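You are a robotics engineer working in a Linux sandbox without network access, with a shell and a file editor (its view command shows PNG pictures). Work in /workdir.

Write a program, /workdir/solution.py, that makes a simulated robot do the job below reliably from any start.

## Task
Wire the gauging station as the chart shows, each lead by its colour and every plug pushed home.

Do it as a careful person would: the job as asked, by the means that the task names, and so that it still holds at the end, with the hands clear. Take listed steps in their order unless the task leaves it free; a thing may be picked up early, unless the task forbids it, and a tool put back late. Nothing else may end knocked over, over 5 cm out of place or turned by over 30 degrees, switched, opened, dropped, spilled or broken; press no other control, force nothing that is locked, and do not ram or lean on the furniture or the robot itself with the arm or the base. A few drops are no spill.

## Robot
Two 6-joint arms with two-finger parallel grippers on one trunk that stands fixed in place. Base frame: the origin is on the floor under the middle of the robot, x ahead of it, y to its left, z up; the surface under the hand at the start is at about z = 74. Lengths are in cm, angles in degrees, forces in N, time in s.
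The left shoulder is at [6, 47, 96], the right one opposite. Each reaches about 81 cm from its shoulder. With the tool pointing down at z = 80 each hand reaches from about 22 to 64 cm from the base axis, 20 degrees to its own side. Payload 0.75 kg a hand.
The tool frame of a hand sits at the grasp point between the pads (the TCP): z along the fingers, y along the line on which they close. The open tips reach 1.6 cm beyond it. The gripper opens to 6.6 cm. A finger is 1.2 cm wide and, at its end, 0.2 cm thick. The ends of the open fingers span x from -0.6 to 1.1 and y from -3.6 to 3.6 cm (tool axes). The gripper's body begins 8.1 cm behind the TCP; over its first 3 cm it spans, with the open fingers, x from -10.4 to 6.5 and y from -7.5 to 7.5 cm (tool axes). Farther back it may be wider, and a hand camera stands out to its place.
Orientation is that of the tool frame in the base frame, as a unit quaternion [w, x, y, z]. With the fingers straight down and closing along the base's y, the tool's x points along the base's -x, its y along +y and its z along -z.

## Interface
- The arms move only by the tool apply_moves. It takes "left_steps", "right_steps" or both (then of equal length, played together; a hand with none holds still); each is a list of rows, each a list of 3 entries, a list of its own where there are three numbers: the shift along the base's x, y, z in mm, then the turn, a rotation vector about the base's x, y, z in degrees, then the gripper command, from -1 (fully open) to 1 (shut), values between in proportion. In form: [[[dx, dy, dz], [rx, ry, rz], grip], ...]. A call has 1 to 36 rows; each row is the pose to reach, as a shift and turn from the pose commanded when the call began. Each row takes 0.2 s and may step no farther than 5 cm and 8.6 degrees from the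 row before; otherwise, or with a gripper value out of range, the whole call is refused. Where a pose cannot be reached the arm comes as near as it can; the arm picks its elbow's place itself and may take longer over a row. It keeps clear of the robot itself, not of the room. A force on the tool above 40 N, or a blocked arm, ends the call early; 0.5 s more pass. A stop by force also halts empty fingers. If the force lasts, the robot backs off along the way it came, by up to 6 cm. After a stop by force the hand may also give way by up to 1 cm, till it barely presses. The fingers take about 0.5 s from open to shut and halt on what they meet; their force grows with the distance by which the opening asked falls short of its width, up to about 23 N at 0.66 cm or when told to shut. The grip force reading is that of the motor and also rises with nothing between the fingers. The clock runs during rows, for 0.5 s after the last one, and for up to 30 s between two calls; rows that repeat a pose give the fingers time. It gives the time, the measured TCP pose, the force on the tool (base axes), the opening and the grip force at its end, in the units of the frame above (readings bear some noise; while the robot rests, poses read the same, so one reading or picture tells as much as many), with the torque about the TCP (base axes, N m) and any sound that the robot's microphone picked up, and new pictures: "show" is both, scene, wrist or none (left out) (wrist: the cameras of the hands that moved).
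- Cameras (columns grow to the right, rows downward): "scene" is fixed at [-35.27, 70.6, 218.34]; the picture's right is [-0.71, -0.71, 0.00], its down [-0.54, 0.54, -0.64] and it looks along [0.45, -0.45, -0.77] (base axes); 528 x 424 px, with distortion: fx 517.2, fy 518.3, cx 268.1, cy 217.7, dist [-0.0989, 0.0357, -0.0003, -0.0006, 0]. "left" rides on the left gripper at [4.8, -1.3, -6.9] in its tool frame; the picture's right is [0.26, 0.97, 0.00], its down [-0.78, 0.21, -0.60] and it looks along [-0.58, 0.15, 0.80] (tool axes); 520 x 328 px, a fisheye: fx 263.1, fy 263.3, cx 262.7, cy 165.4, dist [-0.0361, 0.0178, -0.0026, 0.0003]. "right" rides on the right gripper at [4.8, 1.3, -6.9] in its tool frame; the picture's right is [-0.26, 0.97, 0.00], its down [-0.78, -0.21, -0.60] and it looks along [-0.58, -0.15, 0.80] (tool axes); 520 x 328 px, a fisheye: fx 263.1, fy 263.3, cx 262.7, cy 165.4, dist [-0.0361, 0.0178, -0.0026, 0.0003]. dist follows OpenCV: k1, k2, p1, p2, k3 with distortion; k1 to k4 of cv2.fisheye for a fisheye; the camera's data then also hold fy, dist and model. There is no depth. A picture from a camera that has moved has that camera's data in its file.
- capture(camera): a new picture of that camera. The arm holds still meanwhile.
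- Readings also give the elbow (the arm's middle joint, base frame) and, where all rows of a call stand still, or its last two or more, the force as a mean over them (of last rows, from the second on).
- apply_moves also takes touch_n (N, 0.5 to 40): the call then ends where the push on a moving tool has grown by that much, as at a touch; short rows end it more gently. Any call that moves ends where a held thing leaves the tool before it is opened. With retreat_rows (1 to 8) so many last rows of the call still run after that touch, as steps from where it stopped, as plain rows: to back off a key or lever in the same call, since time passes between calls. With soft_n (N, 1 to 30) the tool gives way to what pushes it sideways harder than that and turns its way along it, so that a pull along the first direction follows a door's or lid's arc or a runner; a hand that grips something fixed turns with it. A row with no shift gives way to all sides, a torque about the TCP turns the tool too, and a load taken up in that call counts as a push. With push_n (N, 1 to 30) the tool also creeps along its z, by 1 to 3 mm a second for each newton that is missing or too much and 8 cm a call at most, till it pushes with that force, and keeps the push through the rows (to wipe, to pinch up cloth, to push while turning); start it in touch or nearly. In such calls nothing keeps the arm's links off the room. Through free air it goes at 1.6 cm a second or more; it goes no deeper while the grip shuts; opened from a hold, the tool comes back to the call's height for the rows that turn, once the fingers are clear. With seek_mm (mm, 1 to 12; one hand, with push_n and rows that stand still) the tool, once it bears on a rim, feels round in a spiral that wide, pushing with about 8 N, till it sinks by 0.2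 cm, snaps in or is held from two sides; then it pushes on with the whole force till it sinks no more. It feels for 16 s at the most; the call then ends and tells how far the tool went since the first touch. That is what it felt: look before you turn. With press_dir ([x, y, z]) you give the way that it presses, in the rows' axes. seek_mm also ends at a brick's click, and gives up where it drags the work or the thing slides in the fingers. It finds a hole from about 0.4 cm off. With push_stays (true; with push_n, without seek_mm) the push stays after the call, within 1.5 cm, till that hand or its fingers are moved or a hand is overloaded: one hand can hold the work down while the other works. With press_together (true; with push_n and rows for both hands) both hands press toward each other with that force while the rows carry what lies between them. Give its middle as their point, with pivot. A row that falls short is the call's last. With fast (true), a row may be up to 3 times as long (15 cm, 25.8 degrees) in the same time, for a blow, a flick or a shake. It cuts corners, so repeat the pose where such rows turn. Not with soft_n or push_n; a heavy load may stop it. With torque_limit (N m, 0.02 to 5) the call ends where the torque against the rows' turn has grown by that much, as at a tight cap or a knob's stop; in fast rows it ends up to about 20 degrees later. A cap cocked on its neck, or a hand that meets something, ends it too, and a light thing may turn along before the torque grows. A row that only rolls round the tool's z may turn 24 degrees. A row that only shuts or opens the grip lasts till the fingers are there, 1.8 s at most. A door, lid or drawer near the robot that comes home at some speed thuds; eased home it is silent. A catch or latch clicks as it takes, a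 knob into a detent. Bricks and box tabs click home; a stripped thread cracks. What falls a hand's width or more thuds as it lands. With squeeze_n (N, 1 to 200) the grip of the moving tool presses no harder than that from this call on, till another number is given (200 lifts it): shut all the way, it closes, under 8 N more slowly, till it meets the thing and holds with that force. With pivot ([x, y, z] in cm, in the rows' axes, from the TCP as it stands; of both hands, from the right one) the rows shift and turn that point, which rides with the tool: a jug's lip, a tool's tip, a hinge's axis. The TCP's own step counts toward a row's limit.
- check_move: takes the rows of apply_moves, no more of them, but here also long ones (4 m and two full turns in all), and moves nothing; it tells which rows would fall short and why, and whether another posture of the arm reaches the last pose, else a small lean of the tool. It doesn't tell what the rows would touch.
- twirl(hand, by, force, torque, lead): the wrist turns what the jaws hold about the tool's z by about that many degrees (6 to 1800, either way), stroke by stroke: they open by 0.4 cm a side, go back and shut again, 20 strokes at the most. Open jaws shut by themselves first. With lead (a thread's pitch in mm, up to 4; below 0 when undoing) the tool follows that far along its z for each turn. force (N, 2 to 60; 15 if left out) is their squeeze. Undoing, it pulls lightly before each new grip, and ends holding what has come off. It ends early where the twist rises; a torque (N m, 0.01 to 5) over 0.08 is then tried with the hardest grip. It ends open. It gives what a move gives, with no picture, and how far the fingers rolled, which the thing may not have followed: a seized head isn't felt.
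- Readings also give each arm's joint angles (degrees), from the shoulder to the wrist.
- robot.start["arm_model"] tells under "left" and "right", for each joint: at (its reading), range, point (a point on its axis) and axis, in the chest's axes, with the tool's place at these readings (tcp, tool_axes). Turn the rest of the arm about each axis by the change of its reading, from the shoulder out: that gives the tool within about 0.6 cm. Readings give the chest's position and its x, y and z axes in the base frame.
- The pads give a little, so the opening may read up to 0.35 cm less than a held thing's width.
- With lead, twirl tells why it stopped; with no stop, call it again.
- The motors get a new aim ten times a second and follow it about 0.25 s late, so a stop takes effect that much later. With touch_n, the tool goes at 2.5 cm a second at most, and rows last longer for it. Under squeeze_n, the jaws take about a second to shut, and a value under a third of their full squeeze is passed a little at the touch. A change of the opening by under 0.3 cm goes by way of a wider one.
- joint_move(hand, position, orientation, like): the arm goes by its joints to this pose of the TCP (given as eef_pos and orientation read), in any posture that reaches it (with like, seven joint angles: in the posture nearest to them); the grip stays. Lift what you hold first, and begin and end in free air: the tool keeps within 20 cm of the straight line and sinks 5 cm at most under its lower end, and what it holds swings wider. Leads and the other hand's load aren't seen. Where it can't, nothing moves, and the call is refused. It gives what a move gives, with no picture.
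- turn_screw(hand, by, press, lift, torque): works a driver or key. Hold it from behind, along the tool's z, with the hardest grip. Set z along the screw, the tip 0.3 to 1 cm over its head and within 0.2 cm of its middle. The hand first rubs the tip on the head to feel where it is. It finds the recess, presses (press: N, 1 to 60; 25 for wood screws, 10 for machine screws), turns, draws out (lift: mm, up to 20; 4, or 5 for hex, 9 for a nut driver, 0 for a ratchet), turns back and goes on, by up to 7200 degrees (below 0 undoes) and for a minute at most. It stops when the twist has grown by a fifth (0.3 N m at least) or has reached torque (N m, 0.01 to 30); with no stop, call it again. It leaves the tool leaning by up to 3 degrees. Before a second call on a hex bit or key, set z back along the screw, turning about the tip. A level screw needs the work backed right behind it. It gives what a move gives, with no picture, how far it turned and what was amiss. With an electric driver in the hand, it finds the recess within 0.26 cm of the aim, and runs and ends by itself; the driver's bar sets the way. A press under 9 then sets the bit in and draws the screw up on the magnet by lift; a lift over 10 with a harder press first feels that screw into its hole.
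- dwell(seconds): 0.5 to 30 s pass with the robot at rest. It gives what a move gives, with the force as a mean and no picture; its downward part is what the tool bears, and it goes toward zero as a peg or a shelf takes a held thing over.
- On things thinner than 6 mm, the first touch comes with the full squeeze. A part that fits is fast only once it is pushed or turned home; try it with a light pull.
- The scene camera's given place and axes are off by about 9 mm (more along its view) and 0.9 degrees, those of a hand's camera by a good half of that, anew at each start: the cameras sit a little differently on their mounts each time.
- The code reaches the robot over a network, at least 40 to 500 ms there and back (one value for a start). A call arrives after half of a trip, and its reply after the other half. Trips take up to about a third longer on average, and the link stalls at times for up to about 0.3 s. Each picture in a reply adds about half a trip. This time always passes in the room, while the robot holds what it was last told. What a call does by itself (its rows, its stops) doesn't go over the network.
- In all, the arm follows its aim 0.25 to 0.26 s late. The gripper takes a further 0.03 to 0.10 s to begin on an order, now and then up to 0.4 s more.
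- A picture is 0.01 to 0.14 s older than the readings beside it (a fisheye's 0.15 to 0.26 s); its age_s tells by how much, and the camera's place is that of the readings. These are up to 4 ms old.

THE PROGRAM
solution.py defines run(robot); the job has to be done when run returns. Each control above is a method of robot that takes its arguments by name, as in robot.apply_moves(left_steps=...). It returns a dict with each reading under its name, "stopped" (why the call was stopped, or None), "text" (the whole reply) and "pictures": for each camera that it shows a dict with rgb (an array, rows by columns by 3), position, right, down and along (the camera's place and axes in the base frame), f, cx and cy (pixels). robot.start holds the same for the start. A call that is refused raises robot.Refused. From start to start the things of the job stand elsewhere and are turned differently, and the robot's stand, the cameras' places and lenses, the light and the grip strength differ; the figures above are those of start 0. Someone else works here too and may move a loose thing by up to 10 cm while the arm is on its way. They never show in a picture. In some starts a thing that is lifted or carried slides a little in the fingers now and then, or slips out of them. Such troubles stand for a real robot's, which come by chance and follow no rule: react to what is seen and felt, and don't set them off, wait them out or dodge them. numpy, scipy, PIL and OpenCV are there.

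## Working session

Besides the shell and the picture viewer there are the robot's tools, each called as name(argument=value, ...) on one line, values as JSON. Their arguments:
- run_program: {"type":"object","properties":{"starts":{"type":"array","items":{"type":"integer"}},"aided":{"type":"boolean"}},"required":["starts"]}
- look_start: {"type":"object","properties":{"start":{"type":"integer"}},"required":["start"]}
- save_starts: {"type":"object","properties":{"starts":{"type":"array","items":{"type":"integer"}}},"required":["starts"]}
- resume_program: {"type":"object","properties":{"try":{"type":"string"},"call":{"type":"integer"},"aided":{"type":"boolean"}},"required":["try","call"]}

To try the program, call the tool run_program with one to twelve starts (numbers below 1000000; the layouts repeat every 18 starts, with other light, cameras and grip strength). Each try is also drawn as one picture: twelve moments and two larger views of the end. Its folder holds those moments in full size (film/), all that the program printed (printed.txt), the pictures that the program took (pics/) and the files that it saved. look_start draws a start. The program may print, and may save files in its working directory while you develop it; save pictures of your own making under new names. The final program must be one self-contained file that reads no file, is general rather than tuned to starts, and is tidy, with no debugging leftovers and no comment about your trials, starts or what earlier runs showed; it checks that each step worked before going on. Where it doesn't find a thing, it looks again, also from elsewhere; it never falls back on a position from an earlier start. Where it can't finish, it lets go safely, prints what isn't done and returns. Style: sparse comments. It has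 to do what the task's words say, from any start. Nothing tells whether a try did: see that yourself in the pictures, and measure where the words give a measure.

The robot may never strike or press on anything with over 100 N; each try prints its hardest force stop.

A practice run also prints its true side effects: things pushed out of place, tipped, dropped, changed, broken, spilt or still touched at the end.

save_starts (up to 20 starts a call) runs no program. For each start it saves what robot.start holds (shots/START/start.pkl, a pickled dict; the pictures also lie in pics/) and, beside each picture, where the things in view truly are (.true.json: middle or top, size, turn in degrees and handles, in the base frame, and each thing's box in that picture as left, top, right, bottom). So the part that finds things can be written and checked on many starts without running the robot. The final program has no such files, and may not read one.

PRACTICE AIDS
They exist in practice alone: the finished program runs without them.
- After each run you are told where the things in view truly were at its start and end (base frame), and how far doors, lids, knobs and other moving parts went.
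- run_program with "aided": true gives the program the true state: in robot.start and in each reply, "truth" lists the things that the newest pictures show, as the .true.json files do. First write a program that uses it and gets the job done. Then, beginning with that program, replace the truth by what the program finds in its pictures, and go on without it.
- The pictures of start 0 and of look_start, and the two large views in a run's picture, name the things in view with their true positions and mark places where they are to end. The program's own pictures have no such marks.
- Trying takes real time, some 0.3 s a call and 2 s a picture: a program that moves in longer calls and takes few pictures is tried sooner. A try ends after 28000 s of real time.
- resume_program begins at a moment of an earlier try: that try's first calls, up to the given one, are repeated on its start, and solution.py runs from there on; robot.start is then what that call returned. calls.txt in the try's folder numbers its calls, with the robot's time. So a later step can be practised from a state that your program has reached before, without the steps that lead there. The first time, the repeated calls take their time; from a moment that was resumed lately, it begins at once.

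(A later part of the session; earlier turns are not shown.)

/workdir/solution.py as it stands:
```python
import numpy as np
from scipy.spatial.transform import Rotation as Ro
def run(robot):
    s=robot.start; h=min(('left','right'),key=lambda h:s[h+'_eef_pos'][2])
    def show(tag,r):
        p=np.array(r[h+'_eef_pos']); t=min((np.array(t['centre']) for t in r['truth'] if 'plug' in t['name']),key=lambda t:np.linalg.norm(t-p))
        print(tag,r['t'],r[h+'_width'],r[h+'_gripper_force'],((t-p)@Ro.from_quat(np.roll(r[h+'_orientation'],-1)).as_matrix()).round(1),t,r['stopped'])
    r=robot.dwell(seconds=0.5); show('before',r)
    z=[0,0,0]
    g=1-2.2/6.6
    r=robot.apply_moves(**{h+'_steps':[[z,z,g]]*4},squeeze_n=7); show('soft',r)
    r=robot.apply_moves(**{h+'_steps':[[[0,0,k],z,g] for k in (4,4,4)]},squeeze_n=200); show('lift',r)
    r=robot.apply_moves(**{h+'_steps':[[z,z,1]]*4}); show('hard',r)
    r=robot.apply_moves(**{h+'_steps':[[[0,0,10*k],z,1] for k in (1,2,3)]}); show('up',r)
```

resume_program(try="027_start97", call=45, aided=true)

```text
start 97: the program ran to its end; ended at 98 s after 5 calls; force stops 0; side effects: gs yellow lead b is still touched; picture: runs/037_start97/film.png
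truly, at the start (base frame, cm): red lead middle [35.8, -2.6, 74.3]; red plug middle [33.4, 19.7, 74.7], turned -84.0 degrees; red plug middle [38.5, -24.9, 74.7], turned -68.0 degrees; yellow lead middle [45.4, -13.2, 74.3]; yellow plug middle [45.6, 9.3, 74.7], turned -144.0 degrees; yellow plug middle [45.2, -35.6, 74.7], turned 49.0 degrees; blue lead middle [32.9, -3.3, 74.3]; blue plug middle [35.6, 13.0, 74.7], turned 87.0 degrees; blue plug middle [30.6, -19.6, 74.7], turned 79.0 degrees; green lead middle [36.2, -18.1, 74.5]; green plug middle [36.4, -1.7, 75.0], turned -1.0 degrees; green plug middle [37.9, -34.5, 74.7], turned 21.0 degrees; white lead middle [42.5, -19.8, 74.3]; white plug middle [43.4, 0.6, 74.7], turned -170.0 degrees; white plug middle [41.5, -40.3, 74.7], turned 40.0 degrees
truly, at the end (base frame, cm): red lead middle [35.8, -2.6, 74.3]; red plug middle [33.4, 19.7, 74.7], turned -74.0 degrees; yellow lead middle [39.5, 2.0, 75.6]; yellow plug middle [50.1, 12.5, 78.0], turned -82.0 degrees; yellow plug middle [43.2, -17.9, 76.9], turned -133.0 degrees; blue lead middle [32.9, -3.3, 74.3]; blue plug middle [35.6, 13.0, 74.7], turned 52.0 degrees; blue plug middle [30.6, -19.6, 74.7], turned 79.0 degrees; green lead middle [36.2, -18.1, 74.5]; green plug middle [36.4, -1.7, 75.0], turned 1.0 degrees; white lead middle [41.5, -19.9, 74.3]; white plug middle [43.2, 0.3, 74.7], turned -128.0 degrees; white plug middle [41.5, -40.1, 74.7], turned 111.0 degrees; folded blue work shirt middle [47.0, 66.3, 76.9], turned -89.0 degrees; folded blue work shirt middle [47.7, 66.6, 74.9], turned -91.0 degrees; wiring chart middle [78.2, -22.4, 92.3], turned -84.0 degrees
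before 88.2 2.69 0.1 [0.4 0.4 1.1] [ 43.3 -17.6  74.7] None
soft 94.5 1.63 5.3 [0.3 0.4 1. ] [ 43.5 -17.6  74.8] None
lift 95.7 1.46 14.5 [0.3 0.4 1. ] [ 43.4 -17.6  74.8] None
hard 97.1 1.39 23.7 [0.3 0.3 1. ] [ 43.4 -17.6  74.8] None
up 98.4 1.39 24.6 [0.3 0.4 1. ] [ 43.2 -17.9  76.9] None
```

resume_program(try="026_start540006", call=24, aided=true)

```text
start 540006: the program ran to its end; ended at 61 s after 5 calls; force stops 0; side effects: gs white lead b is still touched; picture: runs/038_start540006/film.png
truly, at the start (base frame, cm): red lead middle [32.8, -8.8, 74.3]; red plug middle [37.9, 12.9, 74.7], turned 27.0 degrees; red plug middle [28.4, -30.6, 74.7], turned -31.0 degrees; yellow lead middle [42.7, 7.4, 74.3]; yellow plug middle [39.7, 29.6, 74.7], turned 133.0 degrees; yellow plug middle [45.9, -14.9, 74.7], turned -61.0 degrees; blue lead middle [33.4, -3.9, 74.5]; blue plug middle [33.6, 12.5, 74.7], turned -71.0 degrees; blue plug middle [35.8, -20.2, 74.7], turned -66.0 degrees; green lead middle [39.4, -24.1, 74.3]; green plug middle [35.7, -8.0, 74.7], turned -123.0 degrees; green plug middle [44.5, -39.7, 74.7], turned 101.0 degrees; white lead middle [40.7, -6.3, 74.3]; white plug middle [43.9, 13.9, 74.7], turned -122.0 degrees; white plug middle [38.4, -26.7, 74.7], turned 20.0 degrees
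truly, at the end (base frame, cm): red lead middle [32.8, -8.8, 74.3]; red plug middle [28.4, -30.6, 74.7], turned -31.0 degrees; yellow lead middle [42.8, 7.2, 74.3]; yellow plug middle [39.7, 29.5, 74.7], turned -160.0 degrees; yellow plug middle [46.0, -15.0, 74.7], turned -59.0 degrees; blue lead middle [33.4, -3.9, 74.5]; blue plug middle [33.6, 12.5, 74.7], turned -71.0 degrees; blue plug middle [35.8, -20.2, 74.7], turned -66.0 degrees; green lead middle [39.2, -24.0, 74.3]; green plug middle [35.6, -7.9, 74.7], turned 106.0 degrees; white lead middle [40.8, -7.7, 75.2]; white plug middle [43.9, 12.5, 74.7], turned -107.0 degrees; white plug middle [38.4, -27.8, 77.7], turned 110.0 degrees; folded blue work shirt middle [47.0, 76.3, 76.9], turned -89.0 degrees; folded blue work shirt middle [47.7, 76.6, 74.9], turned -91.0 degrees; wiring chart middle [77.4, -6.5, 92.3], turned -103.0 degrees
before 50.3 2.71 0.1 [-0.1  0.3  1.2] [ 38.4 -26.7  74.7] None
soft 56.5 1.69 5.2 [-0.3  0.4  1.1] [ 38.7 -26.7  74.8] None
lift 58.3 1.43 19.7 [-1.1  0.5  0.9] [ 38.5 -27.6  75.3] None
hard 59.8 1.41 32.9 [-1.1  0.5  0.9] [ 38.5 -27.6  75.3] None
up 61.0 1.41 32.2 [-1.1  0.5  1. ] [ 38.4 -27.8  77.7] None
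```

View /workdir/v/a.png

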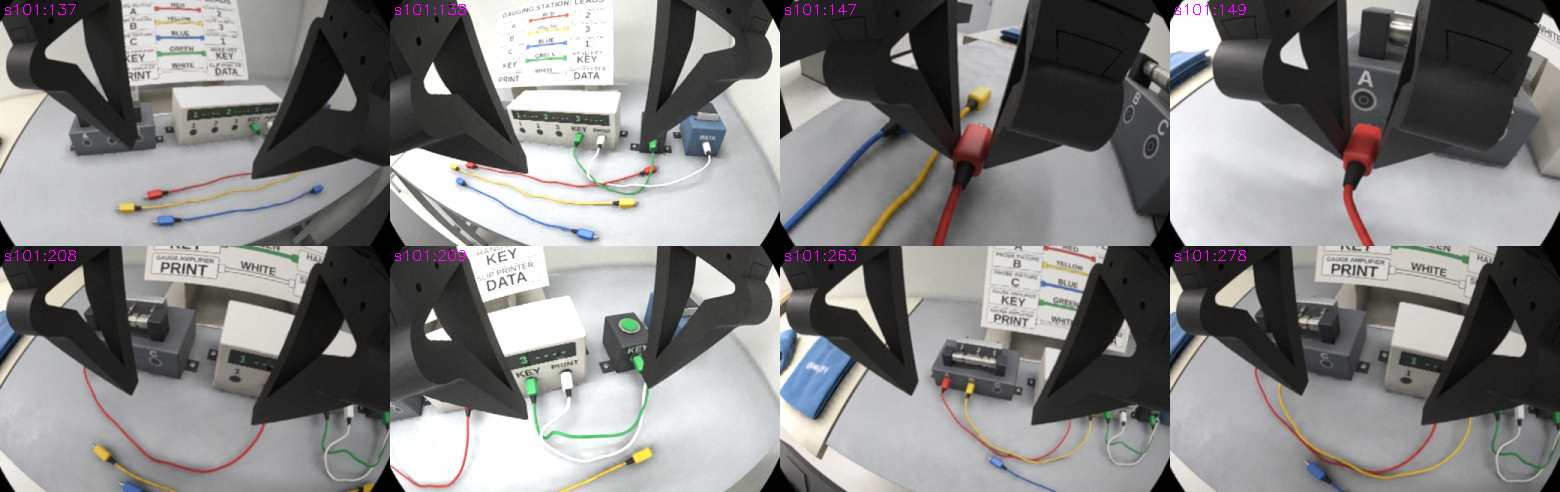

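```bash
cd /workdir && cat dev/e3.py; OMP_NUM_THREADS=1 python3 dev/e3.py
```

```text
from lib import *
W={'red':[(FIXTURE,'A'),(AMPLIFIER,'2')],'yellow':[(FIXTURE,'B'),(AMPLIFIER,'3')],'blue':[(FIXTURE,'C'),(AMPLIFIER,'1')],'green':[(AMPLIFIER,'KEY'),(HAND_KEY,'KEY')],'white':[(AMPLIFIER,'PRINT'),(PRINTER,'DATA')]}
S,L=pickle.load(open('runs/019_start0/log.pkl','rb')); arms={h:Arm(h,S) for h in HANDS}
for s,(boxes,P) in pickle.load(open('dev/layouts.pkl','rb')).items():
    st=Station(boxes); plugs=[Plug(c,p,about_z(np.radians(h)),2) for c,p,h in P]
    leads=[Lead(c,W[c],st) for c in COLOURS]
    for l in leads: l.assign(plugs)
    t=time.time(); order=in_order(leads,[]); t=time.time()-t; out=''
    for k,l in enumerate(order):
        o=sorted((l.option(so,order[:k])+(so,) for so in l.ends),key=lambda e:e[0]); c,d,so=o[0]
        g=direct_grip(arms,st,l.ends[so],so)
        out+=f' | {l.colour[0]}{so[1][:2]} {c:.1f}({o[1][0]:.1f}) {d[0]:.0f},{d[1]:.0f} '+(f'{g[1].hand[0]}{g[0]:.1f}' if g[1] else 'NONE')
        for so in l.goals: st.seated[so]=None
    print(s,f'{t:.1f}s',out)
0 0.3s  | gKE 0.2(8.6) 0,-9 r1.5 | rA 0.2(12.0) 0,9 l0.7 | yB 0.3(17.3) 6,6 l1.4 | wDA 0.5(12.4) 0,-3 r1.1 | bC 3.0(4.7) 0,0 l0.5
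1 0.3s  | rA 2.1(4.6) 0,9 l2.2 | gKE 0.6(7.9) 0,-6 r0.7 | wDA 0.6(18.7) 0,-12 r1.1 | bC 0.7(29.2) 0,6 l0.9 | yB 1.5(16.7) 0,9 l0.5
2 0.3s  | rA 0.2(8.7) 0,9 l0.8 | yB 2.9(3.1) 0,6 l3.0 | gKE 0.5(1.4) 0,9 r0.5 | wDA 0.6(23.5) 0,-12 r1.1 | bC 1.8(4.1) 0,0 l0.6
3 0.3s  | y3 1.1(2.4) 0,-12 r2.9 | wDA 1.1(11.8) 0,-9 r1.6 | rA 0.8(1.2) 0,0 l0.6 | gKE 0.6(13.8) 0,-6 r0.7 | bC 1.4(8.9) 0,0 l0.7
4 0.3s  | bC 1.4(1.7) 0,0 l0.6 | yB 0.5(1.1) 0,9 l0.5 | rA 0.7(9.7) 6,0 l0.7 | gKE 0.3(16.3) 0,-6 r0.7 | wDA 0.6(26.1) 0,-12 r1.3
5 0.3s  | rA 0.2(10.3) 0,9 l0.8 | y3 2.5(6.1) 0,-12 NONE | gKE 0.3(15.8) 0,-6 r0.7 | wDA 2.4(22.3) 12,-0 r1.6 | bC 1.9(9.6) 0,0 l1.2
6 0.3s  | wDA 0.2(10.6) 0,-9 r1.1 | gKE 1.0(5.5) 0,9 r0.5 | rA 0.5(10.3) 0,0 l0.8 | bC 1.4(23.9) 0,6 l0.5 | yB 1.1(20.1) 12,6 l0.5
7 0.3s  | yB 0.2(1.5) 0,9 l2.1 | wDA 0.2(16.4) 0,-9 r1.1 | rA 0.7(3.8) 12,3 l0.5 | gKE 1.8(21.9) 0,-6 r1.0 | bC 2.5(2.5) 6,0 l0.6
8 0.3s  | wDA 0.2(9.2) 0,-9 r1.2 | gKE 1.1(5.2) 6,6 r0.6 | yB 1.6(20.3) 0,9 l1.5 | rA 0.5(25.5) 0,3 l0.6 | bC 1.0(10.0) 0,3 l0.7
9 0.3s  | wDA 0.3(1.9) 0,-9 r1.0 | rA 0.2(17.8) 0,9 l1.7 | y3 1.1(2.3) 0,-12 r0.9 | gKE 1.4(8.9) 6,-0 r1.0 | bC 1.5(9.2) 0,0 l1.9
10 0.3s  | bC 1.2(1.3) 0,9 l0.5 | y3 0.8(0.9) 0,-9 r2.4 | rA 1.1(9.9) 12,0 l0.8 | gKE 0.6(8.5) 0,-6 r0.7 | wDA 1.5(21.5) 6,-9 r2.2
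11 0.3s  | wDA 0.2(8.3) 0,-9 r1.3 | rA 0.2(18.5) 0,9 l1.1 | gKE 1.0(3.1) 0,9 r0.5 | yB 0.9(17.1) 0,6 l0.5 | bC 0.9(9.8) 0,0 l0.8
12 0.3s  | rA 2.2(5.6) 0,9 l2.9 | y3 1.0(1.0) 0,-3 r1.4 | wDA 0.2(29.2) 0,-9 r1.1 | gKE 1.6(4.2) 0,-6 r0.7 | bC 0.9(9.7) 0,0 l0.6
13 0.3s  | gKE 0.9(1.4) 0,9 r0.8 | yB 1.0(11.3) 0,12 l0.9 | wDA 0.7(15.4) 12,-3 r1.0 | rA 0.7(10.4) 6,3 l0.6 | bC 0.9(10.0) 0,0 l0.6
14 0.3s  | wDA 2.2(3.2) 0,-9 NONE | yB 0.5(13.7) 0,9 l0.6 | rA 2.6(12.3) 12,0 NONE | gKE 0.9(16.4) 0,-6 r0.8 | bC 3.0(8.0) 0,0 l1.6
15 0.3s  | wDA 0.2(7.9) 0,-9 r1.1 | bC 1.3(1.5) 0,9 l0.5 | yB 0.6(17.7) 0,9 l0.7 | rA 2.0(13.4) 6,3 l0.8 | gKE 2.5(7.8) 0,-6 r0.7
16 0.3s  | rA 2.1(6.2) 0,9 l2.3 | y3 2.0(6.1) 0,-12 r4.4 | gKE 0.8(6.9) 0,-6 r0.7 | wDA 1.2(18.6) 0,-3 r1.2 | bC 2.3(3.2) 0,0 l0.5
17 0.3s  | yB 0.3(1.3) 0,9 l0.6 | r2 1.1(1.5) 0,-0 r0.7 | gKE 0.3(12.0) 0,-6 r0.7 | wDA 0.6(24.5) 0,-12 r1.3 | bC 1.0(9.5) 0,0 l1.2
```

```bash
cd /workdir && ls && wc -l src/*.py && ls runs | tail -20 && cat build.py
```

```text
build.py
dev
mont.py
pics
runs
shots
solution.py
src
src_013
src_019b
src_022
src_026
start0
v
   75 src/a_geom.py
  121 src/b_view.py
  228 src/c_plug.py
   67 src/d_socket.py
   56 src/e_finger.py
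  216 src/f_arm.py
  197 src/g_station.py
   88 src/h_chart.py
   89 src/i_survey.py
  155 src/j_plan.py
  112 src/j_sequence.py
  223 src/k_hand.py
  176 src/l_job.py
   20 src/m_run.py
 1823 total
027_start121
027_start127
027_start135
027_start141
027_start1805
027_start3612
027_start72008
027_start9014
027_start96
027_start97
034_start101
034_start107
034_start237
034_start279
034_start284
034_start316
035_start97
036_start540006
037_start97
038_start540006
import sys, glob
parts=[open(f).read().rstrip('\n')+'\n' for f in sorted(glob.glob('/workdir/src/*.py'))]+[open(f).read() for f in sys.argv[1:]]
open('/workdir/solution.py','w').write('\n\n'.join(parts))
compile(open('/workdir/solution.py').read(),'solution.py','exec')
```

```bash
cd /workdir && cat src/k_hand.py
```

```text
# Handling one plug

FEEL_OPENING, HELD_WIDTH, CLEAN_WIDTH = 1.1, (1.27, 1.66), 1.47
LOOK_GAP = 3.8
AIMS = np.array([(0, 0), (0.15, 0.15), (-0.15, -0.15), (0.15, -0.15), (-0.15, 0.15)])


class Seat:
    """How a held plug goes into a socket, as one arm has measured it."""

    def __init__(self, hand, held, target, roll):
        self.hand, self.held, self.target, self.roll = hand, held, target, roll
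        self.way = target[1][:, 0]

    def pose(self, gap, aside=(0, 0)):
        return facing(self.held, self.target, self.roll, gap, aside)


class Hand:
    def __init__(self, name, body, station):
        self.name, self.body, self.station, self.arm = name, body, station, body.arms[name]
        self.held = None

    def move(self, poses, stride=2.0):
        return self.body.move({self.name: poses}, stride)

    def overhead(self, pos, frame):
        return np.append(pos[:2], max(pos[2], TRAVEL_HEIGHT)), frame

    def travel(self, pose, opening):
        """Takes the empty hand over the boxes to a pose, and the other one out of its way."""
        other = HANDS[self.name == 'left']
        parked = np.array([30, 50 * SIDE[other], 100]), tool_frame(-30 * SIDE[other], 10)
        self.arm.open_to(opening)
        stops = [self.overhead(*self.arm.pose), self.overhead(*pose), pose]
        return self.body.move({self.name: stops, other: [self.overhead(*self.body.arms[other].pose), parked]})

    def let_go(self):
        """Opens the fingers and draws them out and up."""
        if self.arm.grip > 0.45:
            self.body.set_opening(self.name, max(self.arm.width + 1.0, OPENING))
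        self.held = None
        pos, frame = self.arm.pose
        back = pos - 2.6 * frame[:, 2], frame
        self.move([back, self.overhead(*back)])

    def holds(self):
        return self.held is not None and self.arm.width > 1.0

    def within_reach(self, grip, plug, shifts):
        """The plug's place, moved along its axis by the first of these shifts that the hand can follow."""
        spots = [plug.shifted(shift) for shift in shifts]
        return next((spot for spot in spots if np.isfinite(grip.cost(self.arm, self.station, spot, 1))), plug)

    def land(self, plug, grip, crossed):
        """Lowers the fingers round a plug; clear of a lead that crosses it, which they then shove aside."""
        shifts = []
        if crossed is not None:
            behind, ahead = min(crossed[0] - 0.9, 0), max(crossed[1] + 2.3, 0)
            shifts = sorted((s for s in (behind, ahead) if -4.5 < s < 4), key=lambda s: max(-s, 1.3 * s))
        spot = self.within_reach(grip, plug, shifts)
        down = self.move([grip.pose(spot, 2.0)], 1.2)
        if spot is not plug:
            # The lower tip of a leaning hand would drag on the bench.
            skim = abs(grip.roll) / 70
            start, spot = spot, self.within_reach(grip, plug, [0.3 * np.sign((plug.pos - spot.pos) @ plug.axis)])
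            down = down and all(self.move([grip.pose(stop, skim)], 0.6) for stop in (start, spot))
        down = down and self.move([grip.pose(spot)], 0.6)
        if down and 0.15 < self.arm.pose[0][2] - grip.pose(spot)[0][2] < 0.6:
            down = self.move([grip.pose(spot)], 0.6)
        return down and self.arm.pose[0][2] - grip.pose(spot)[0][2] < 0.6

    def clamp(self):
        """Shuts the fingers hard, but only if they have met something as wide as a plug's body."""
        return HELD_WIDTH[0] < self.arm.width < HELD_WIDTH[1] + 0.2 and self.body.set_opening(self.name, 0)

    def take(self, plug, grip):
        """Shuts the fingers on a plug, higher up if they catch a lead too, and draws it out from under the leads."""
        self.body.set_opening(self.name, FEEL_OPENING)
        if HELD_WIDTH[1] < self.arm.width < 2.5:
            self.body.set_opening(self.name, self.arm.width + 0.5)
            grip.tip_height += 0.35
            self.move([grip.pose(plug, 0.8), grip.pose(plug)], 0.6)
            self.body.set_opening(self.name, FEEL_OPENING)
        if self.clamp():
            self.held = grip.held(plug)
            spot = self.within_reach(grip, plug, (-4, -2))
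            self.move([grip.pose(plug, 0.4), grip.pose(spot, 0.6), grip.pose(spot, 2.6)], 1.0)
        return self.holds()

    def tug(self, spot, grip, goal):
        """Pinches a cord, draws it low over the bench and lays it down again."""
        if self.land(spot, grip, None) and self.body.set_opening(self.name, 0) and self.arm.width < 1.0:
            self.move([grip.pose(spot, 4.0), grip.pose(goal, 4.0), grip.pose(goal, 0.8)], 1.2)

    def raised(self, pose):
        """A pose that keeps the held plug over the other leads and away from the boxes."""
        plug = self.held.carried(*pose)
        back = max(8 - self.station.distance(plug.pos), 0) * self.station.bench_axes[0]
        return pose[0] + back + (CARRY_HEIGHT - plug.pos[2]) * Z, pose[1]

    def carry(self, pose, detour=(0, 0)):
        high = self.raised(pose)
        bends = [(high[0] + share * (detour @ self.station.bench_axes), high[1]) for share in (1, 0.7, 0.4)]
        bend = [bend for bend in bends if np.isfinite(pose_cost(self.arm, self.station, [bend], OPENING, 0))][:1]
        return self.move([self.raised(self.arm.pose), *bend, high, pose]) and self.holds()

    def put_down(self):
        pos, frame = self.arm.pose
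        self.move([(pos + (LYING + 0.15 - self.held.carried(pos, frame).pos[2]) * Z, frame)], 0.6)

    def lay_aside(self, socket, least_swing=0):
        pose = resting_pose(self.body.arms, self.station, self.arm, self.held, socket, least_swing)
        if pose:
            self.carry((pose[0] + 1.2 * Z, pose[1]))
        if self.holds():
            self.put_down()

    def look_pose(self, seat):
        """From here the camera sees the socket between the fingers."""
        return seat.pose(LOOK_GAP, (0.75 * self.arm.mount[0][1], 0))

    def planned_seat(self, socket):
        """How the plug can go into the socket as it is held, or None."""
        cost, roll = best_insertion(self.arm, self.station, self.held, socket, 1)
        seat = Seat(self.name, self.held, self.station.socket(socket), roll)
        firm = (PAD - self.held.pos) @ self.held.frame[:, 2] < 1.0 and self.held.axis[0] < 0
        return seat if firm and np.isfinite(cost) and short_turn(self.arm, self.arm.pose, seat.pose(LOOK_GAP)) else None

    def measure_held(self, view):
        view = view.placed(*self.arm.mount)
        view.free = view.round * (1 - finger_mask(view, self.arm.width, (np.sign(self.arm.mount[0][1]),)))
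        plug = refit_plug(view, self.held)
        if plug.score > np.clip(self.held.score, 0.34, 0.5):
            self.held = plug
        return plug.score > 0.34

    def is_snared(self):
        view = self.body.look(self.name)
        self.measure_held(view)
        return snared(view.placed(*self.arm.mount), self.held) > 0.1

    def line_up(self, socket):
        """Measures the held plug and the socket's ring in one picture."""
        for last in (False, False, True):
            view = self.body.look(self.name)
            seat = self.measure_held(view) and self.planned_seat(socket)
            if not seat:
                return None
            found, score = spot_socket(view, *seat.target, 0.7)
            if score > 0.55:
                # The ring's size and the survey tell the range about equally well.
                sight = found - view.pos
                seat.target = found + 0.5 * sight * ((seat.target[0] - found) @ seat.way) / (sight @ seat.way), seat.target[1]
            if last or score > 0.55 and near(self.arm.pose, self.look_pose(seat), 2.0, 8):
                return seat
            if not (self.move([self.look_pose(seat)], 1.0) and self.holds()):
                return None

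    def pin(self, seat):
        """Where the tip of the held plug's pin is, in the socket's frame."""
        plug = self.held.carried(*self.arm.pose)
        return (plug.pos + PIN_TIP * plug.axis - seat.target[0]) @ seat.target[1]

    def enter(self, seat, aim):
        """Sets the pin into the hole; False if it slides off over the socket's face."""
        aside = aim - 0.15 * (self.arm.slide(seat.way) @ seat.target[1])[1:]
        if not all(self.move([seat.pose(gap, aside)], 0.6) and self.holds() for gap in (2.6, 1.7, 1.1, 0.6, 0.25)):
            return False
        self.body.push(self.name, [seat.pose(0.1, aside), seat.pose(-0.45, aside)], 1.5 * seat.way)
        return np.linalg.norm(self.pin(seat)[1:]) < 0.5

    def push(self, seat, farthest, force):
        pos, frame = self.arm.pose
        advance = np.clip(-HOME - self.pin(seat)[0], 0, farthest)
        self.body.push(self.name, [(pos + advance * seat.way, frame)], force * seat.way)

    def push_home(self, seat):
        """Pushes harder step by step; True once the latch has snapped."""
        latched = self.body.latched
        for farthest, force in ((0.45, 6), (1, 12), (1, 18)):
            self.push(seat, farthest, force)
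            snapped = self.body.latched > latched
            if not self.holds() or (force > 6 if snapped else self.pin(seat)[0] < 0.35):
                break
        return snapped

    def draw_out(self, seat):
        pos, frame = self.arm.pose
        self.move([(pos - 2.5 * seat.way, frame), self.look_pose(seat)], 0.6)

    def insert(self, socket, detour):
        """Brings the held plug into a socket; gives its seat if the plug stays there."""
        seat = self.planned_seat(socket)
        if not (seat and self.carry(self.look_pose(seat), detour)):
            return None
        for aim in AIMS:
            seat = self.line_up(socket)
            if not seat:
                return None
            if self.enter(seat, aim) and (self.push_home(seat) or not self.holds()):
                return seat
            self.draw_out(seat)
            if not self.holds():
                return None
        return None

    def press_again(self, seat):
        """Takes a plug where it sits and pushes it; False if it is gone or does not go home."""
        held = Plug(seat.held.colour, PAD + 0.5 * seat.held.axis, seat.held.frame)
        pos, frame = facing(held, seat.target, seat.roll, HOME)
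        if (self.travel((pos - 3.5 * frame[:, 2], frame), OPENING)
                and all(self.move([(pos - back * frame[:, 2], frame)], 0.8) for back in (1.4, 0))):
            self.body.set_opening(self.name, FEEL_OPENING)
            if self.arm.width < HELD_WIDTH[0]:
                return False
            self.held = held
            self.body.set_opening(self.name, 0)
            self.push(seat, 0, 12)
        if self.holds() and self.body.latched < len(self.station.seated):
            self.measure_held(self.body.look(self.name))
            return self.pin(seat)[0] > -HOME - 0.35
        return True
```

```bash
cd /workdir && cat src/l_job.py src/m_run.py src/f_arm.py
```

```text
# The job. A stand is the hands' distance from the boxes, spread, height, outward yaw and pitch.

STANDS = ((28, 18, 100, -30, 20), (20, 32, 100, -90, 0), (21, 21, 108, 0, 3),
          (12, 12, 95, 0, 0), (12, 30, 95, 20, 0), (22, 10, 95, 60, 0), (22, 28, 95, -60, 0))
MOST_STEPS, MOST_TRIES, MOST_TUGS = 60, 12, 9


class Job:
    def __init__(self, body, station, wiring):
        self.body, self.station, self.seated = body, station, station.seated
        self.hands = {name: Hand(name, body, station) for name in HANDS}
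        self.leads = [Lead(colour, sockets, station) for colour, sockets in wiring.items()]
        self.phantoms = []

    @property
    def wired(self):
        return [lead for lead in self.leads if not lead.open]

    def loose(self, view, plugs):
        taken = [view.project(seat.held.carried(*seat.pose(HOME)).pos) for seat in self.seated.values()]
        return [plug for plug in plugs if plug and all(np.linalg.norm(view.project(plug.pos) - pixel) > 12 for pixel in taken)]

    def overview(self, stand, colours):
        distance, spread, z, yaw, pitch = stand
        middle = self.station.box(AMPLIFIER)[0][1] + 2
        poses = [self.station.in_front(distance, middle + SIDE[hand] * spread, z, SIDE[hand] * yaw, pitch) for hand in HANDS]
        views = look_from(self.body, *[(np.append(max(pos[0], 22), pos[1:]), frame) for pos, frame in poses])
        plugs = [plug for view in views for plug in self.loose(view, find_plugs(view, colours, self.station.on_bench))]
        for plug in plugs:
            plug.merit -= 0.4 * sum(np.linalg.norm(plug.pos - pos) < 2 for pos in self.phantoms)
        return views, plugs

    def closer_look(self, view, plug):
        found = find_plugs(view, [plug.colour], self.station.on_bench)
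        for plugs in (found, [plug_at(view, plug.colour, np.append(plug.pos[:2], LYING), 0.3)]):
            seen = [p for p in self.loose(view, plugs) if np.linalg.norm(p.pos - plug.pos) < (12 if p.merit > 2.1 else 2.5)]
            if seen:
                plug = min(seen, key=lambda p: np.linalg.norm(p.pos - plug.pos))
                sight = plug.pos - view.pos
                plug.pos = plug.pos + sight / sight[2] * 0.5 * max(LYING - plug.pos[2], -0.15)
                return plug
        self.phantoms.append(plug.pos)
        return None

    def grip_for(self, plug, socket, direct):
        arms = self.body.arms
        return direct_grip(arms, self.station, plug, socket)[1] if direct else any_grip(arms, self.station, plug)

    def choose(self, lead):
        """The socket to fill next, with a grip for its plug and a detour; None if no end can be taken."""
        options = []
        for socket, plug in lead.ends.items():
            if lead.tugs > 3 or lead.winding(self.station.place(plug.pos), socket, self.wired) < 0.5:
                cost, detour = lead.option(socket, self.wired)
                options += [(cost - 2 * direct, direct, socket, detour) for direct in (True, False)]
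        for _, direct, socket, detour in sorted(options, key=lambda option: option[0]):
            grip = self.grip_for(lead.ends[socket], socket, direct)
            if grip:
                return socket, grip, detour
        return None

    def fetch(self, plug, socket, grip):
        """Picks a plug up, following it if it has moved; gives the hand that went for it."""
        for _ in range(4):
            hand = self.hands[grip.hand]
            hand.travel(grip.hover(plug), grip.opening)
            view = self.body.look(hand.name)
            plug = self.closer_look(view, plug)
            if plug and not np.isfinite(grip.cost(hand.arm, self.station, plug, 1)):
                grip = self.grip_for(plug, socket, True) or self.grip_for(plug, socket, False)
            if not (plug and grip):
                break
            if grip.hand == hand.name and near(hand.arm.pose, grip.hover(plug), 2.0, 15):
                if hand.land(plug, grip, crossing(view, plug)):
                    hand.take(plug, grip)
                break
        return hand

    def step(self, lead, socket, grip, detour):
        """Takes one plug to its socket or, if the grip does not allow that, to a better place on the bench."""
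        tries = lead.tries[socket]
        grip.shift += (0, -0.3, 0.3)[tries % 3]
        grip.opening -= 0.3 * (tries % 2)
        hand = self.fetch(lead.ends[socket], socket, grip)
        lead.tries[socket] += 1
        if hand.holds() and (hand.arm.width > CLEAN_WIDTH or tries < 5 and hand.is_snared()):
            # Laid crosswise, the plug can be had without the other lead.
            hand.lay_aside(socket, 60)
        elif hand.holds():
            seat = hand.insert(socket, detour)
            if seat:
                self.seated[socket] = seat
            elif hand.holds():
                hand.lay_aside(socket)
        hand.let_go()

    def tug(self, lead, views):
        """Draws a lead out to the free bench by its cord; False if no spot of it can be pinched."""
        lead.tugs += 1
        spots = [spot for view in views for spot in lead_spots(view, lead.colour, self.station.on_bench)]
        options = []
        for cost, goal, spot in sorted(((*lead.tug(spot, self.wired), spot) for spot in spots), key=lambda entry: entry[0]):
            if cost >= cheapest(options)[0]:
                break
            more, grip = cord_grip(self.body.arms, self.station, spot, goal)
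            options.append((cost + more, (spot, goal, grip)))
        if not cheapest(options)[1]:
            return False
        aim, goal, grip = cheapest(options)[1]
        lead.tugged.append(aim.pos)
        hand = self.hands[grip.hand]
        hand.travel(grip.hover(aim), grip.opening)
        seen = lead_spots(self.body.look(hand.name), lead.colour, self.station.on_bench)
        gap, spot = cheapest((np.linalg.norm(spot.pos - aim.pos), spot) for spot in seen)
        if gap < 2.5:
            spot = spot.shifted((aim.pos - spot.pos) @ spot.axis)
            hand.tug(aim.moved(spot.pos - aim.pos), grip, goal)
        hand.let_go()
        return True

    def work_on(self, lead, views):
        choice = self.choose(lead)
        stuck = not choice or sum(lead.tries[socket] for socket in lead.open) >= 3 * (lead.tugs + 1)
        if stuck and lead.tugs < MOST_TUGS and self.tug(lead, views):
            return True
        if choice:
            self.step(lead, *choice)
        return bool(choice)

    def advance(self):
        """Looks the bench over, from more places while something is missing, and does the next step."""
        leads = [lead for lead in self.leads if lead.open and max(lead.tries.values()) < MOST_TRIES]
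        views, plugs = [], []
        for count, stand in enumerate(STANDS if leads else ()):
            for seen, new in zip((views, plugs), self.overview(stand, [lead.colour for lead in leads])):
                seen += new
            for lead in leads:
                lead.assign([plug for plug in plugs if plug.merit > (1.7 if count < 2 else 1.5)])
            order = in_order(leads, self.wired)
            needed = order[:1] if len(order[0].open) == 1 else order
            if count == 0 and any(len(lead.ends) < len(lead.open) for lead in needed) or count < 3 and not order[0].ends:
                continue
            if any(self.work_on(lead, views) for lead in (order if count > 3 else order[:1])):
                return
        raise Unfinished('no loose plug is left that can be taken')

    def inspect(self):
        """Presses the seated plugs again: all at the end, else until one that was heard to let go is found."""
        for socket, seat in reversed(list(self.seated.items())):
            if self.body.latched >= len(self.seated) < len(SOCKETS):
                break
            hand = self.hands[seat.hand]
            if not hand.press_again(seat):
                del self.seated[socket]
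                if hand.holds():
                    hand.draw_out(seat)
                    hand.lay_aside(socket)
            hand.let_go()
        self.body.latched = len(self.seated)

    def finish(self):
        for _ in range(MOST_STEPS):
            self.advance()
            self.inspect()
            if len(self.seated) == len(SOCKETS):
                return
        raise Unfinished('too many tries')

    def clear_hands(self):
        for hand in self.hands.values():
            if hand.holds():
                hand.put_down()
            if hand.arm.pose[0][2] < TRAVEL_HEIGHT - 2 or hand.held:
                hand.let_go()
        look = [self.station.in_front(22, 25 * SIDE[name] - 5, 102, 0, 5) for name in HANDS]
        self.body.move({name: [self.body.arms[name].eased(*pose)] for name, pose in zip(HANDS, look)})
def survey(body, start):
    first = [body.arms[hand].view(start['pictures'][hand]) for hand in HANDS]
    station, views = find_station(body)
    calibrate(body, station, views + first)
    return station, read_wiring(body, station, views[:4])


def run(robot):
    body = Body(robot)
    try:
        job = Job(body, *survey(body, robot.start))
    except (Unfinished, robot.Refused) as trouble:
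        print(f'Not done, no lead is plugged in: {trouble}')
        return
    try:
        job.finish()
    except (Unfinished, robot.Refused) as trouble:
        left = ', '.join(f'{lead.colour} to {" ".join(socket)}' for lead in job.leads for socket in lead.open)
        print(f'Not done ({trouble}): {left or "the last check"}')
    job.clear_hands()
# Arms. Joints: shoulder turn and lift, elbow, forearm roll, wrist bend, tool roll.

UPPER_ARM, FOREARM, WRIST, ELBOW_KINK = 30.594, 30.0, 20.0, np.radians(11.31)
JOINT_RANGE = np.radians([(-175, 175), (-104, 70), (2, 178), (-175, 175), (-105, 126), (-175, 175)])
STICTION = np.radians([0.1, 0.6, 0.4, 0.2, 0.2, 0.3])
STIFFNESS = np.array([6500, 21500, 35000, 2300, 9000, 1000])  # N cm per radian
FULL_OPENING = 6.6
TRUNK_FRONT, TRUNK_TOP = 17.5, 92
HAND_CORNERS = np.r_[grid((-3, 3), (-7.6, 7.6), (-7.2, -10.2)), grid((6.8,), (-3.4, 3.4), (-6.3, -11)),
                     grid((-11.2,), (-2.6, 2.6), (-9.3, -13.5)), [(0, 0, 1.6)]]


def shoulder(hand):
    return np.array([6.0, 47.0 * SIDE[hand], 96.0])


def linkage(hand, q):
    """The tool's place and frame, and each joint's axis and a point on it."""
    swung = about_z(q[0])
    elbow = shoulder(hand) + UPPER_ARM * (swung @ about_y(q[1] + ELBOW_KINK))[:, 2]
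    forearm = swung @ about_y(q[1] + q[2])
    wrist = elbow + FOREARM * forearm[:, 2]
    rolled = forearm @ about_z(q[3])
    frame = rolled @ about_y(q[4]) @ about_z(q[5])
    axes = np.array([Z, swung[:, 1], swung[:, 1], forearm[:, 2], rolled[:, 1], frame[:, 2]])
    points = np.array([shoulder(hand), shoulder(hand), elbow, wrist, wrist, wrist])
    return wrist + WRIST * frame[:, 2], frame, axes, points


def joints_for(hand, pos, frame):
    """The elbow-up posture for a pose; the elbow is straight where the pose is out of reach."""
    wrist = pos - WRIST * frame[:, 2] - shoulder(hand)
    span = min(np.linalg.norm(wrist), UPPER_ARM + FOREARM - 1e-3)
    swing = np.arctan2(wrist[1], wrist[0])
    lift = (np.arctan2(np.hypot(wrist[0], wrist[1]), wrist[2])
            - np.arccos((UPPER_ARM ** 2 + span ** 2 - FOREARM ** 2) / (2 * UPPER_ARM * span)))
    bend = np.arccos((span ** 2 - UPPER_ARM ** 2 - FOREARM ** 2) / (2 * UPPER_ARM * FOREARM))
    rest = (about_z(swing) @ about_y(lift + bend)).T @ frame
    return np.array([swing, lift - ELBOW_KINK, bend + ELBOW_KINK, np.arctan2(rest[1, 2], rest[0, 2]),
                     np.arccos(np.clip(rest[2, 2], -1, 1)), np.arctan2(rest[2, 1], -rest[2, 0])])


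def straight_leg(hand, q, pos, frame, stride):
    """Postures along a straight line to a pose; the tool rolls the way that its range allows."""
    start, first = linkage(hand, q)[:2]
    normal = np.cross(first[:, 2], frame[:, 2])
    tilt = unit(normal) * np.arctan2(np.linalg.norm(normal), first[:, 2] @ frame[:, 2])
    short = turn_of((turn(tilt) @ first).T @ frame)[2]
    legs = []
    for roll in (short, short - np.copysign(2 * np.pi, short)):
        swing = np.degrees(np.hypot(roll, np.linalg.norm(tilt)))
        shares = np.linspace(0, 1, int(max(np.linalg.norm(pos - start) / stride, swing / 6)) + 2)
        legs.append(np.array([joints_for(hand, start + s * (pos - start), turn(s * tilt) @ first @ about_z(s * roll))
                              for s in shares]))
    return min(legs, key=lambda leg: np.abs(np.diff(leg[:, 5])).max() > 1.5 * np.pi)


def joint_leg(hand, q, goal, stride):
    """Postures along a straight line in the joints."""
    for count in itertools.count(2):
        leg = np.linspace(q, goal, count)
        poses = [linkage(hand, posture)[:2] for posture in leg]
        if all(near(a, b, stride, 6) for a, b in zip(poses, poses[1:])) and np.abs(leg[1] - q).max() < 0.2:
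            return leg


class Arm:
    """An arm's state, with what has been learnt of its joints' offsets and its camera's mount."""

    def __init__(self, hand, readings):
        self.hand, self.grip = hand, -1.0
        self.offsets, self.lag = np.zeros(6), np.zeros(6)
        self.read(readings)
        view = View(readings['pictures'][hand])
        pos, frame = linkage(hand, self.joints)[:2]
        self.given_mount = self.measured_mount = self.mount = ((view.pos - pos) @ frame, frame.T @ view.frame)
        self.mount_fits = []

    def read(self, readings):
        sign = -SIDE[self.hand]
        q = np.radians(readings[self.hand + '_joint angles'])[[0, 1, 3, 4, 5, 6]] * [sign, 1, 1, sign, 1, sign]
        pos, frame, axes, points = linkage(self.hand, q)
        told = Rotation.from_quat(np.roll(readings[self.hand + '_orientation'], -1)).as_matrix()
        jac = np.r_[np.cross(axes, pos - points).T, 8 * axes.T]
        miss = np.r_[readings[self.hand + '_eef_pos'] - pos, 8 * turn_of(told @ frame.T)]
        self.joints = q + np.linalg.solve(jac.T @ jac + 50 * np.eye(6), jac.T @ miss)
        self.width = readings[self.hand + '_width']

    @property
    def pose(self):
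        return linkage(self.hand, self.joints + self.offsets)[:2]

    def open_to(self, width):
        self.grip = float(1 - 2 * width / FULL_OPENING)

    def place(self, view):
        pos, frame = linkage(self.hand, view.joints + self.offsets)[:2]
        view.pos, view.frame = pos + frame @ self.mount[0], frame @ self.mount[1]

    def view(self, picture):
        view = View(picture)
        view.hand, view.joints, view.marks = self.hand, self.joints, {}
        if len(self.mount_fits) < 5 and self.width > 6:
            self.measure_mount(view)
        view.free = view.round * (1 - finger_mask(view.placed(*self.mount), self.width))
        self.place(view)
        return view

    def measure_mount(self, view):
        pos, frame, score = fit_mount(view.placed(*self.given_mount), self.width)
        if score > 0.75:
            self.mount_fits.append(np.r_[pos, turn_of(frame @ self.given_mount[1].T)])
            fit = np.median(self.mount_fits, axis=0)
            self.measured_mount = self.mount = (fit[:3], turn(fit[3:]) @ self.given_mount[1])

    def strain(self, pos, frame):
        """0 for an easy posture, rising to 1 at the limits of the arm."""
        q = joints_for(self.hand, pos, frame) - self.offsets
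        room = np.degrees(np.minimum(q - JOINT_RANGE[:, 0], JOINT_RANGE[:, 1] - q)).min()
        pos, frame = linkage(self.hand, q)[:2]
        corners = pos + HAND_CORNERS @ frame.T
        gap = np.maximum(corners[:, 0] - TRUNK_FRONT, corners[:, 2] - TRUNK_TOP).min()
        return max((25 - room) / 21, (50 - np.degrees(q[2] - ELBOW_KINK)) / 34, (35 - np.degrees(q[4])) / 25, 1 - gap / 2, 0)

    def eased(self, pos, frame):
        """The pose itself or, where that is awkward, one that points farther down or lies more to this arm's side."""
        for shift in range(0, 13, 3):
            poses = [(pos + shift * SIDE[self.hand] * Y, frame @ about_y(angle)) for angle in np.radians(range(0, 26, 5))]
            pose = min(poses, key=lambda pose: max(self.strain(*pose), 0.6))
            if self.strain(*pose) < 1:
                break
        return pose

    def route(self, stops, stride):
        """Joint readings through these poses, straight unless the wrist would flip on the way."""
        route = [self.joints + self.offsets]
        for pos, frame in stops:
            leg = straight_leg(self.hand, route[-1], pos, frame, stride)
            if leg[:, 4].min() < np.radians(15) or np.abs(np.diff(leg, axis=0)).max() > np.radians(25):
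                leg = joint_leg(self.hand, route[-1], leg[-1], stride)
            route += list(leg[1:])
        return [q - self.offsets for q in route[1:]] or [self.joints]

    def levers(self):
        """How the fingertips move with each joint."""
        pos, frame, axes, pivots = linkage(self.hand, self.joints + self.offsets)
        return np.cross(axes, pos + frame[:, 2] - pivots)

    def slide(self, way):
        """How the fingertips slide along a wall for each cm that they are sent into it."""
        give = self.levers().T @ (self.levers() @ way / STIFFNESS)
        return way - give / (give @ way)

    def rows(self, route, forces=()):
        """Rows for a route. Each joint's aim is led by its stiction, and by what it yields to the row's force."""
        pos0, frame0 = linkage(self.hand, self.joints + self.lag)[:2]
        rows, lead, before = [], self.lag, self.joints
        for q, force in itertools.zip_longest(route, forces, fillvalue=np.zeros(3)):
            lead = np.clip(lead + 4 * (q - before), -STICTION, STICTION)
            self.aim, self.lead, before = q + lead + self.levers() @ force / STIFFNESS, lead, q
            pos, frame = linkage(self.hand, self.aim)[:2]
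            rows.append([(10 * (pos - pos0)).tolist(), np.degrees(turn_of(frame @ frame0.T)).tolist(), self.grip])
        return rows

    def arrive(self, readings, completed, touching):
        before = self.joints
        self.read(readings)
        self.lag = (self.aim - self.joints) * completed
        if completed and not touching:
            slid = ramp(np.abs(self.joints - before), np.radians(0.5), np.radians(2))
            self.lag = (1 - slid) * np.clip(self.lag, -STICTION, STICTION) + slid * self.lead


class Body:
    """The robot's two arms, moved in true coordinates, and its ear for the sockets' latches."""

    def __init__(self, robot):
        self.robot = robot
        self.arms = {hand: Arm(hand, robot.start) for hand in HANDS}
        self.latched = 0

    def listen(self, reply):
        heard = ' '.join(re.findall(r'^heard: (.*)', reply['text'], re.MULTILINE))
        self.latched += heard.count('snap') - heard.count('pop')
        return reply

    def call(self, rows, touching=False):
        reply = self.listen(self.robot.apply_moves(**{hand + '_steps': steps for hand, steps in rows.items()}))
        completed = not reply['stopped'] and 'out of reach' not in reply['text']
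        for hand in rows:
            self.arms[hand].arrive(reply, completed, touching)
        return completed

    def move(self, stops, stride=2.7, rest=1):
        """Takes each hand through its list of poses; False if something stopped it."""
        routes = {hand: self.arms[hand].route(poses, stride) for hand, poses in stops.items()}
        count = max(map(len, routes.values())) + rest
        return all(self.call({hand: self.arms[hand].rows([route[min(k, len(route) - 1)] for k in part])
                              for hand, route in routes.items()})
                   for part in np.array_split(range(count), -(-count // 27)))

    def push(self, hand, stops, force):
        """Takes a hand through its poses against something, leans on that with a force and eases off."""
        arm = self.arms[hand]
        route = arm.route(stops, 0.3)
        steps = int(np.linalg.norm(force) / 4) + 1
        shares = np.r_[np.zeros(len(route) - 1), np.linspace(0, 1, steps + 1)[1:], np.ones(4), np.linspace(1, 0, steps + 1)[1:]]
        route += route[-1:] * (len(shares) - len(route))
        return self.call({hand: arm.rows(route, np.outer(shares, force))}, touching=True)

    def set_opening(self, hand, width):
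        self.arms[hand].open_to(width)
        return self.move({hand: []}, rest=3)

    def look(self, hand):
        return self.arms[hand].view(self.listen(self.robot.capture(camera=hand))['pictures'][hand])
```

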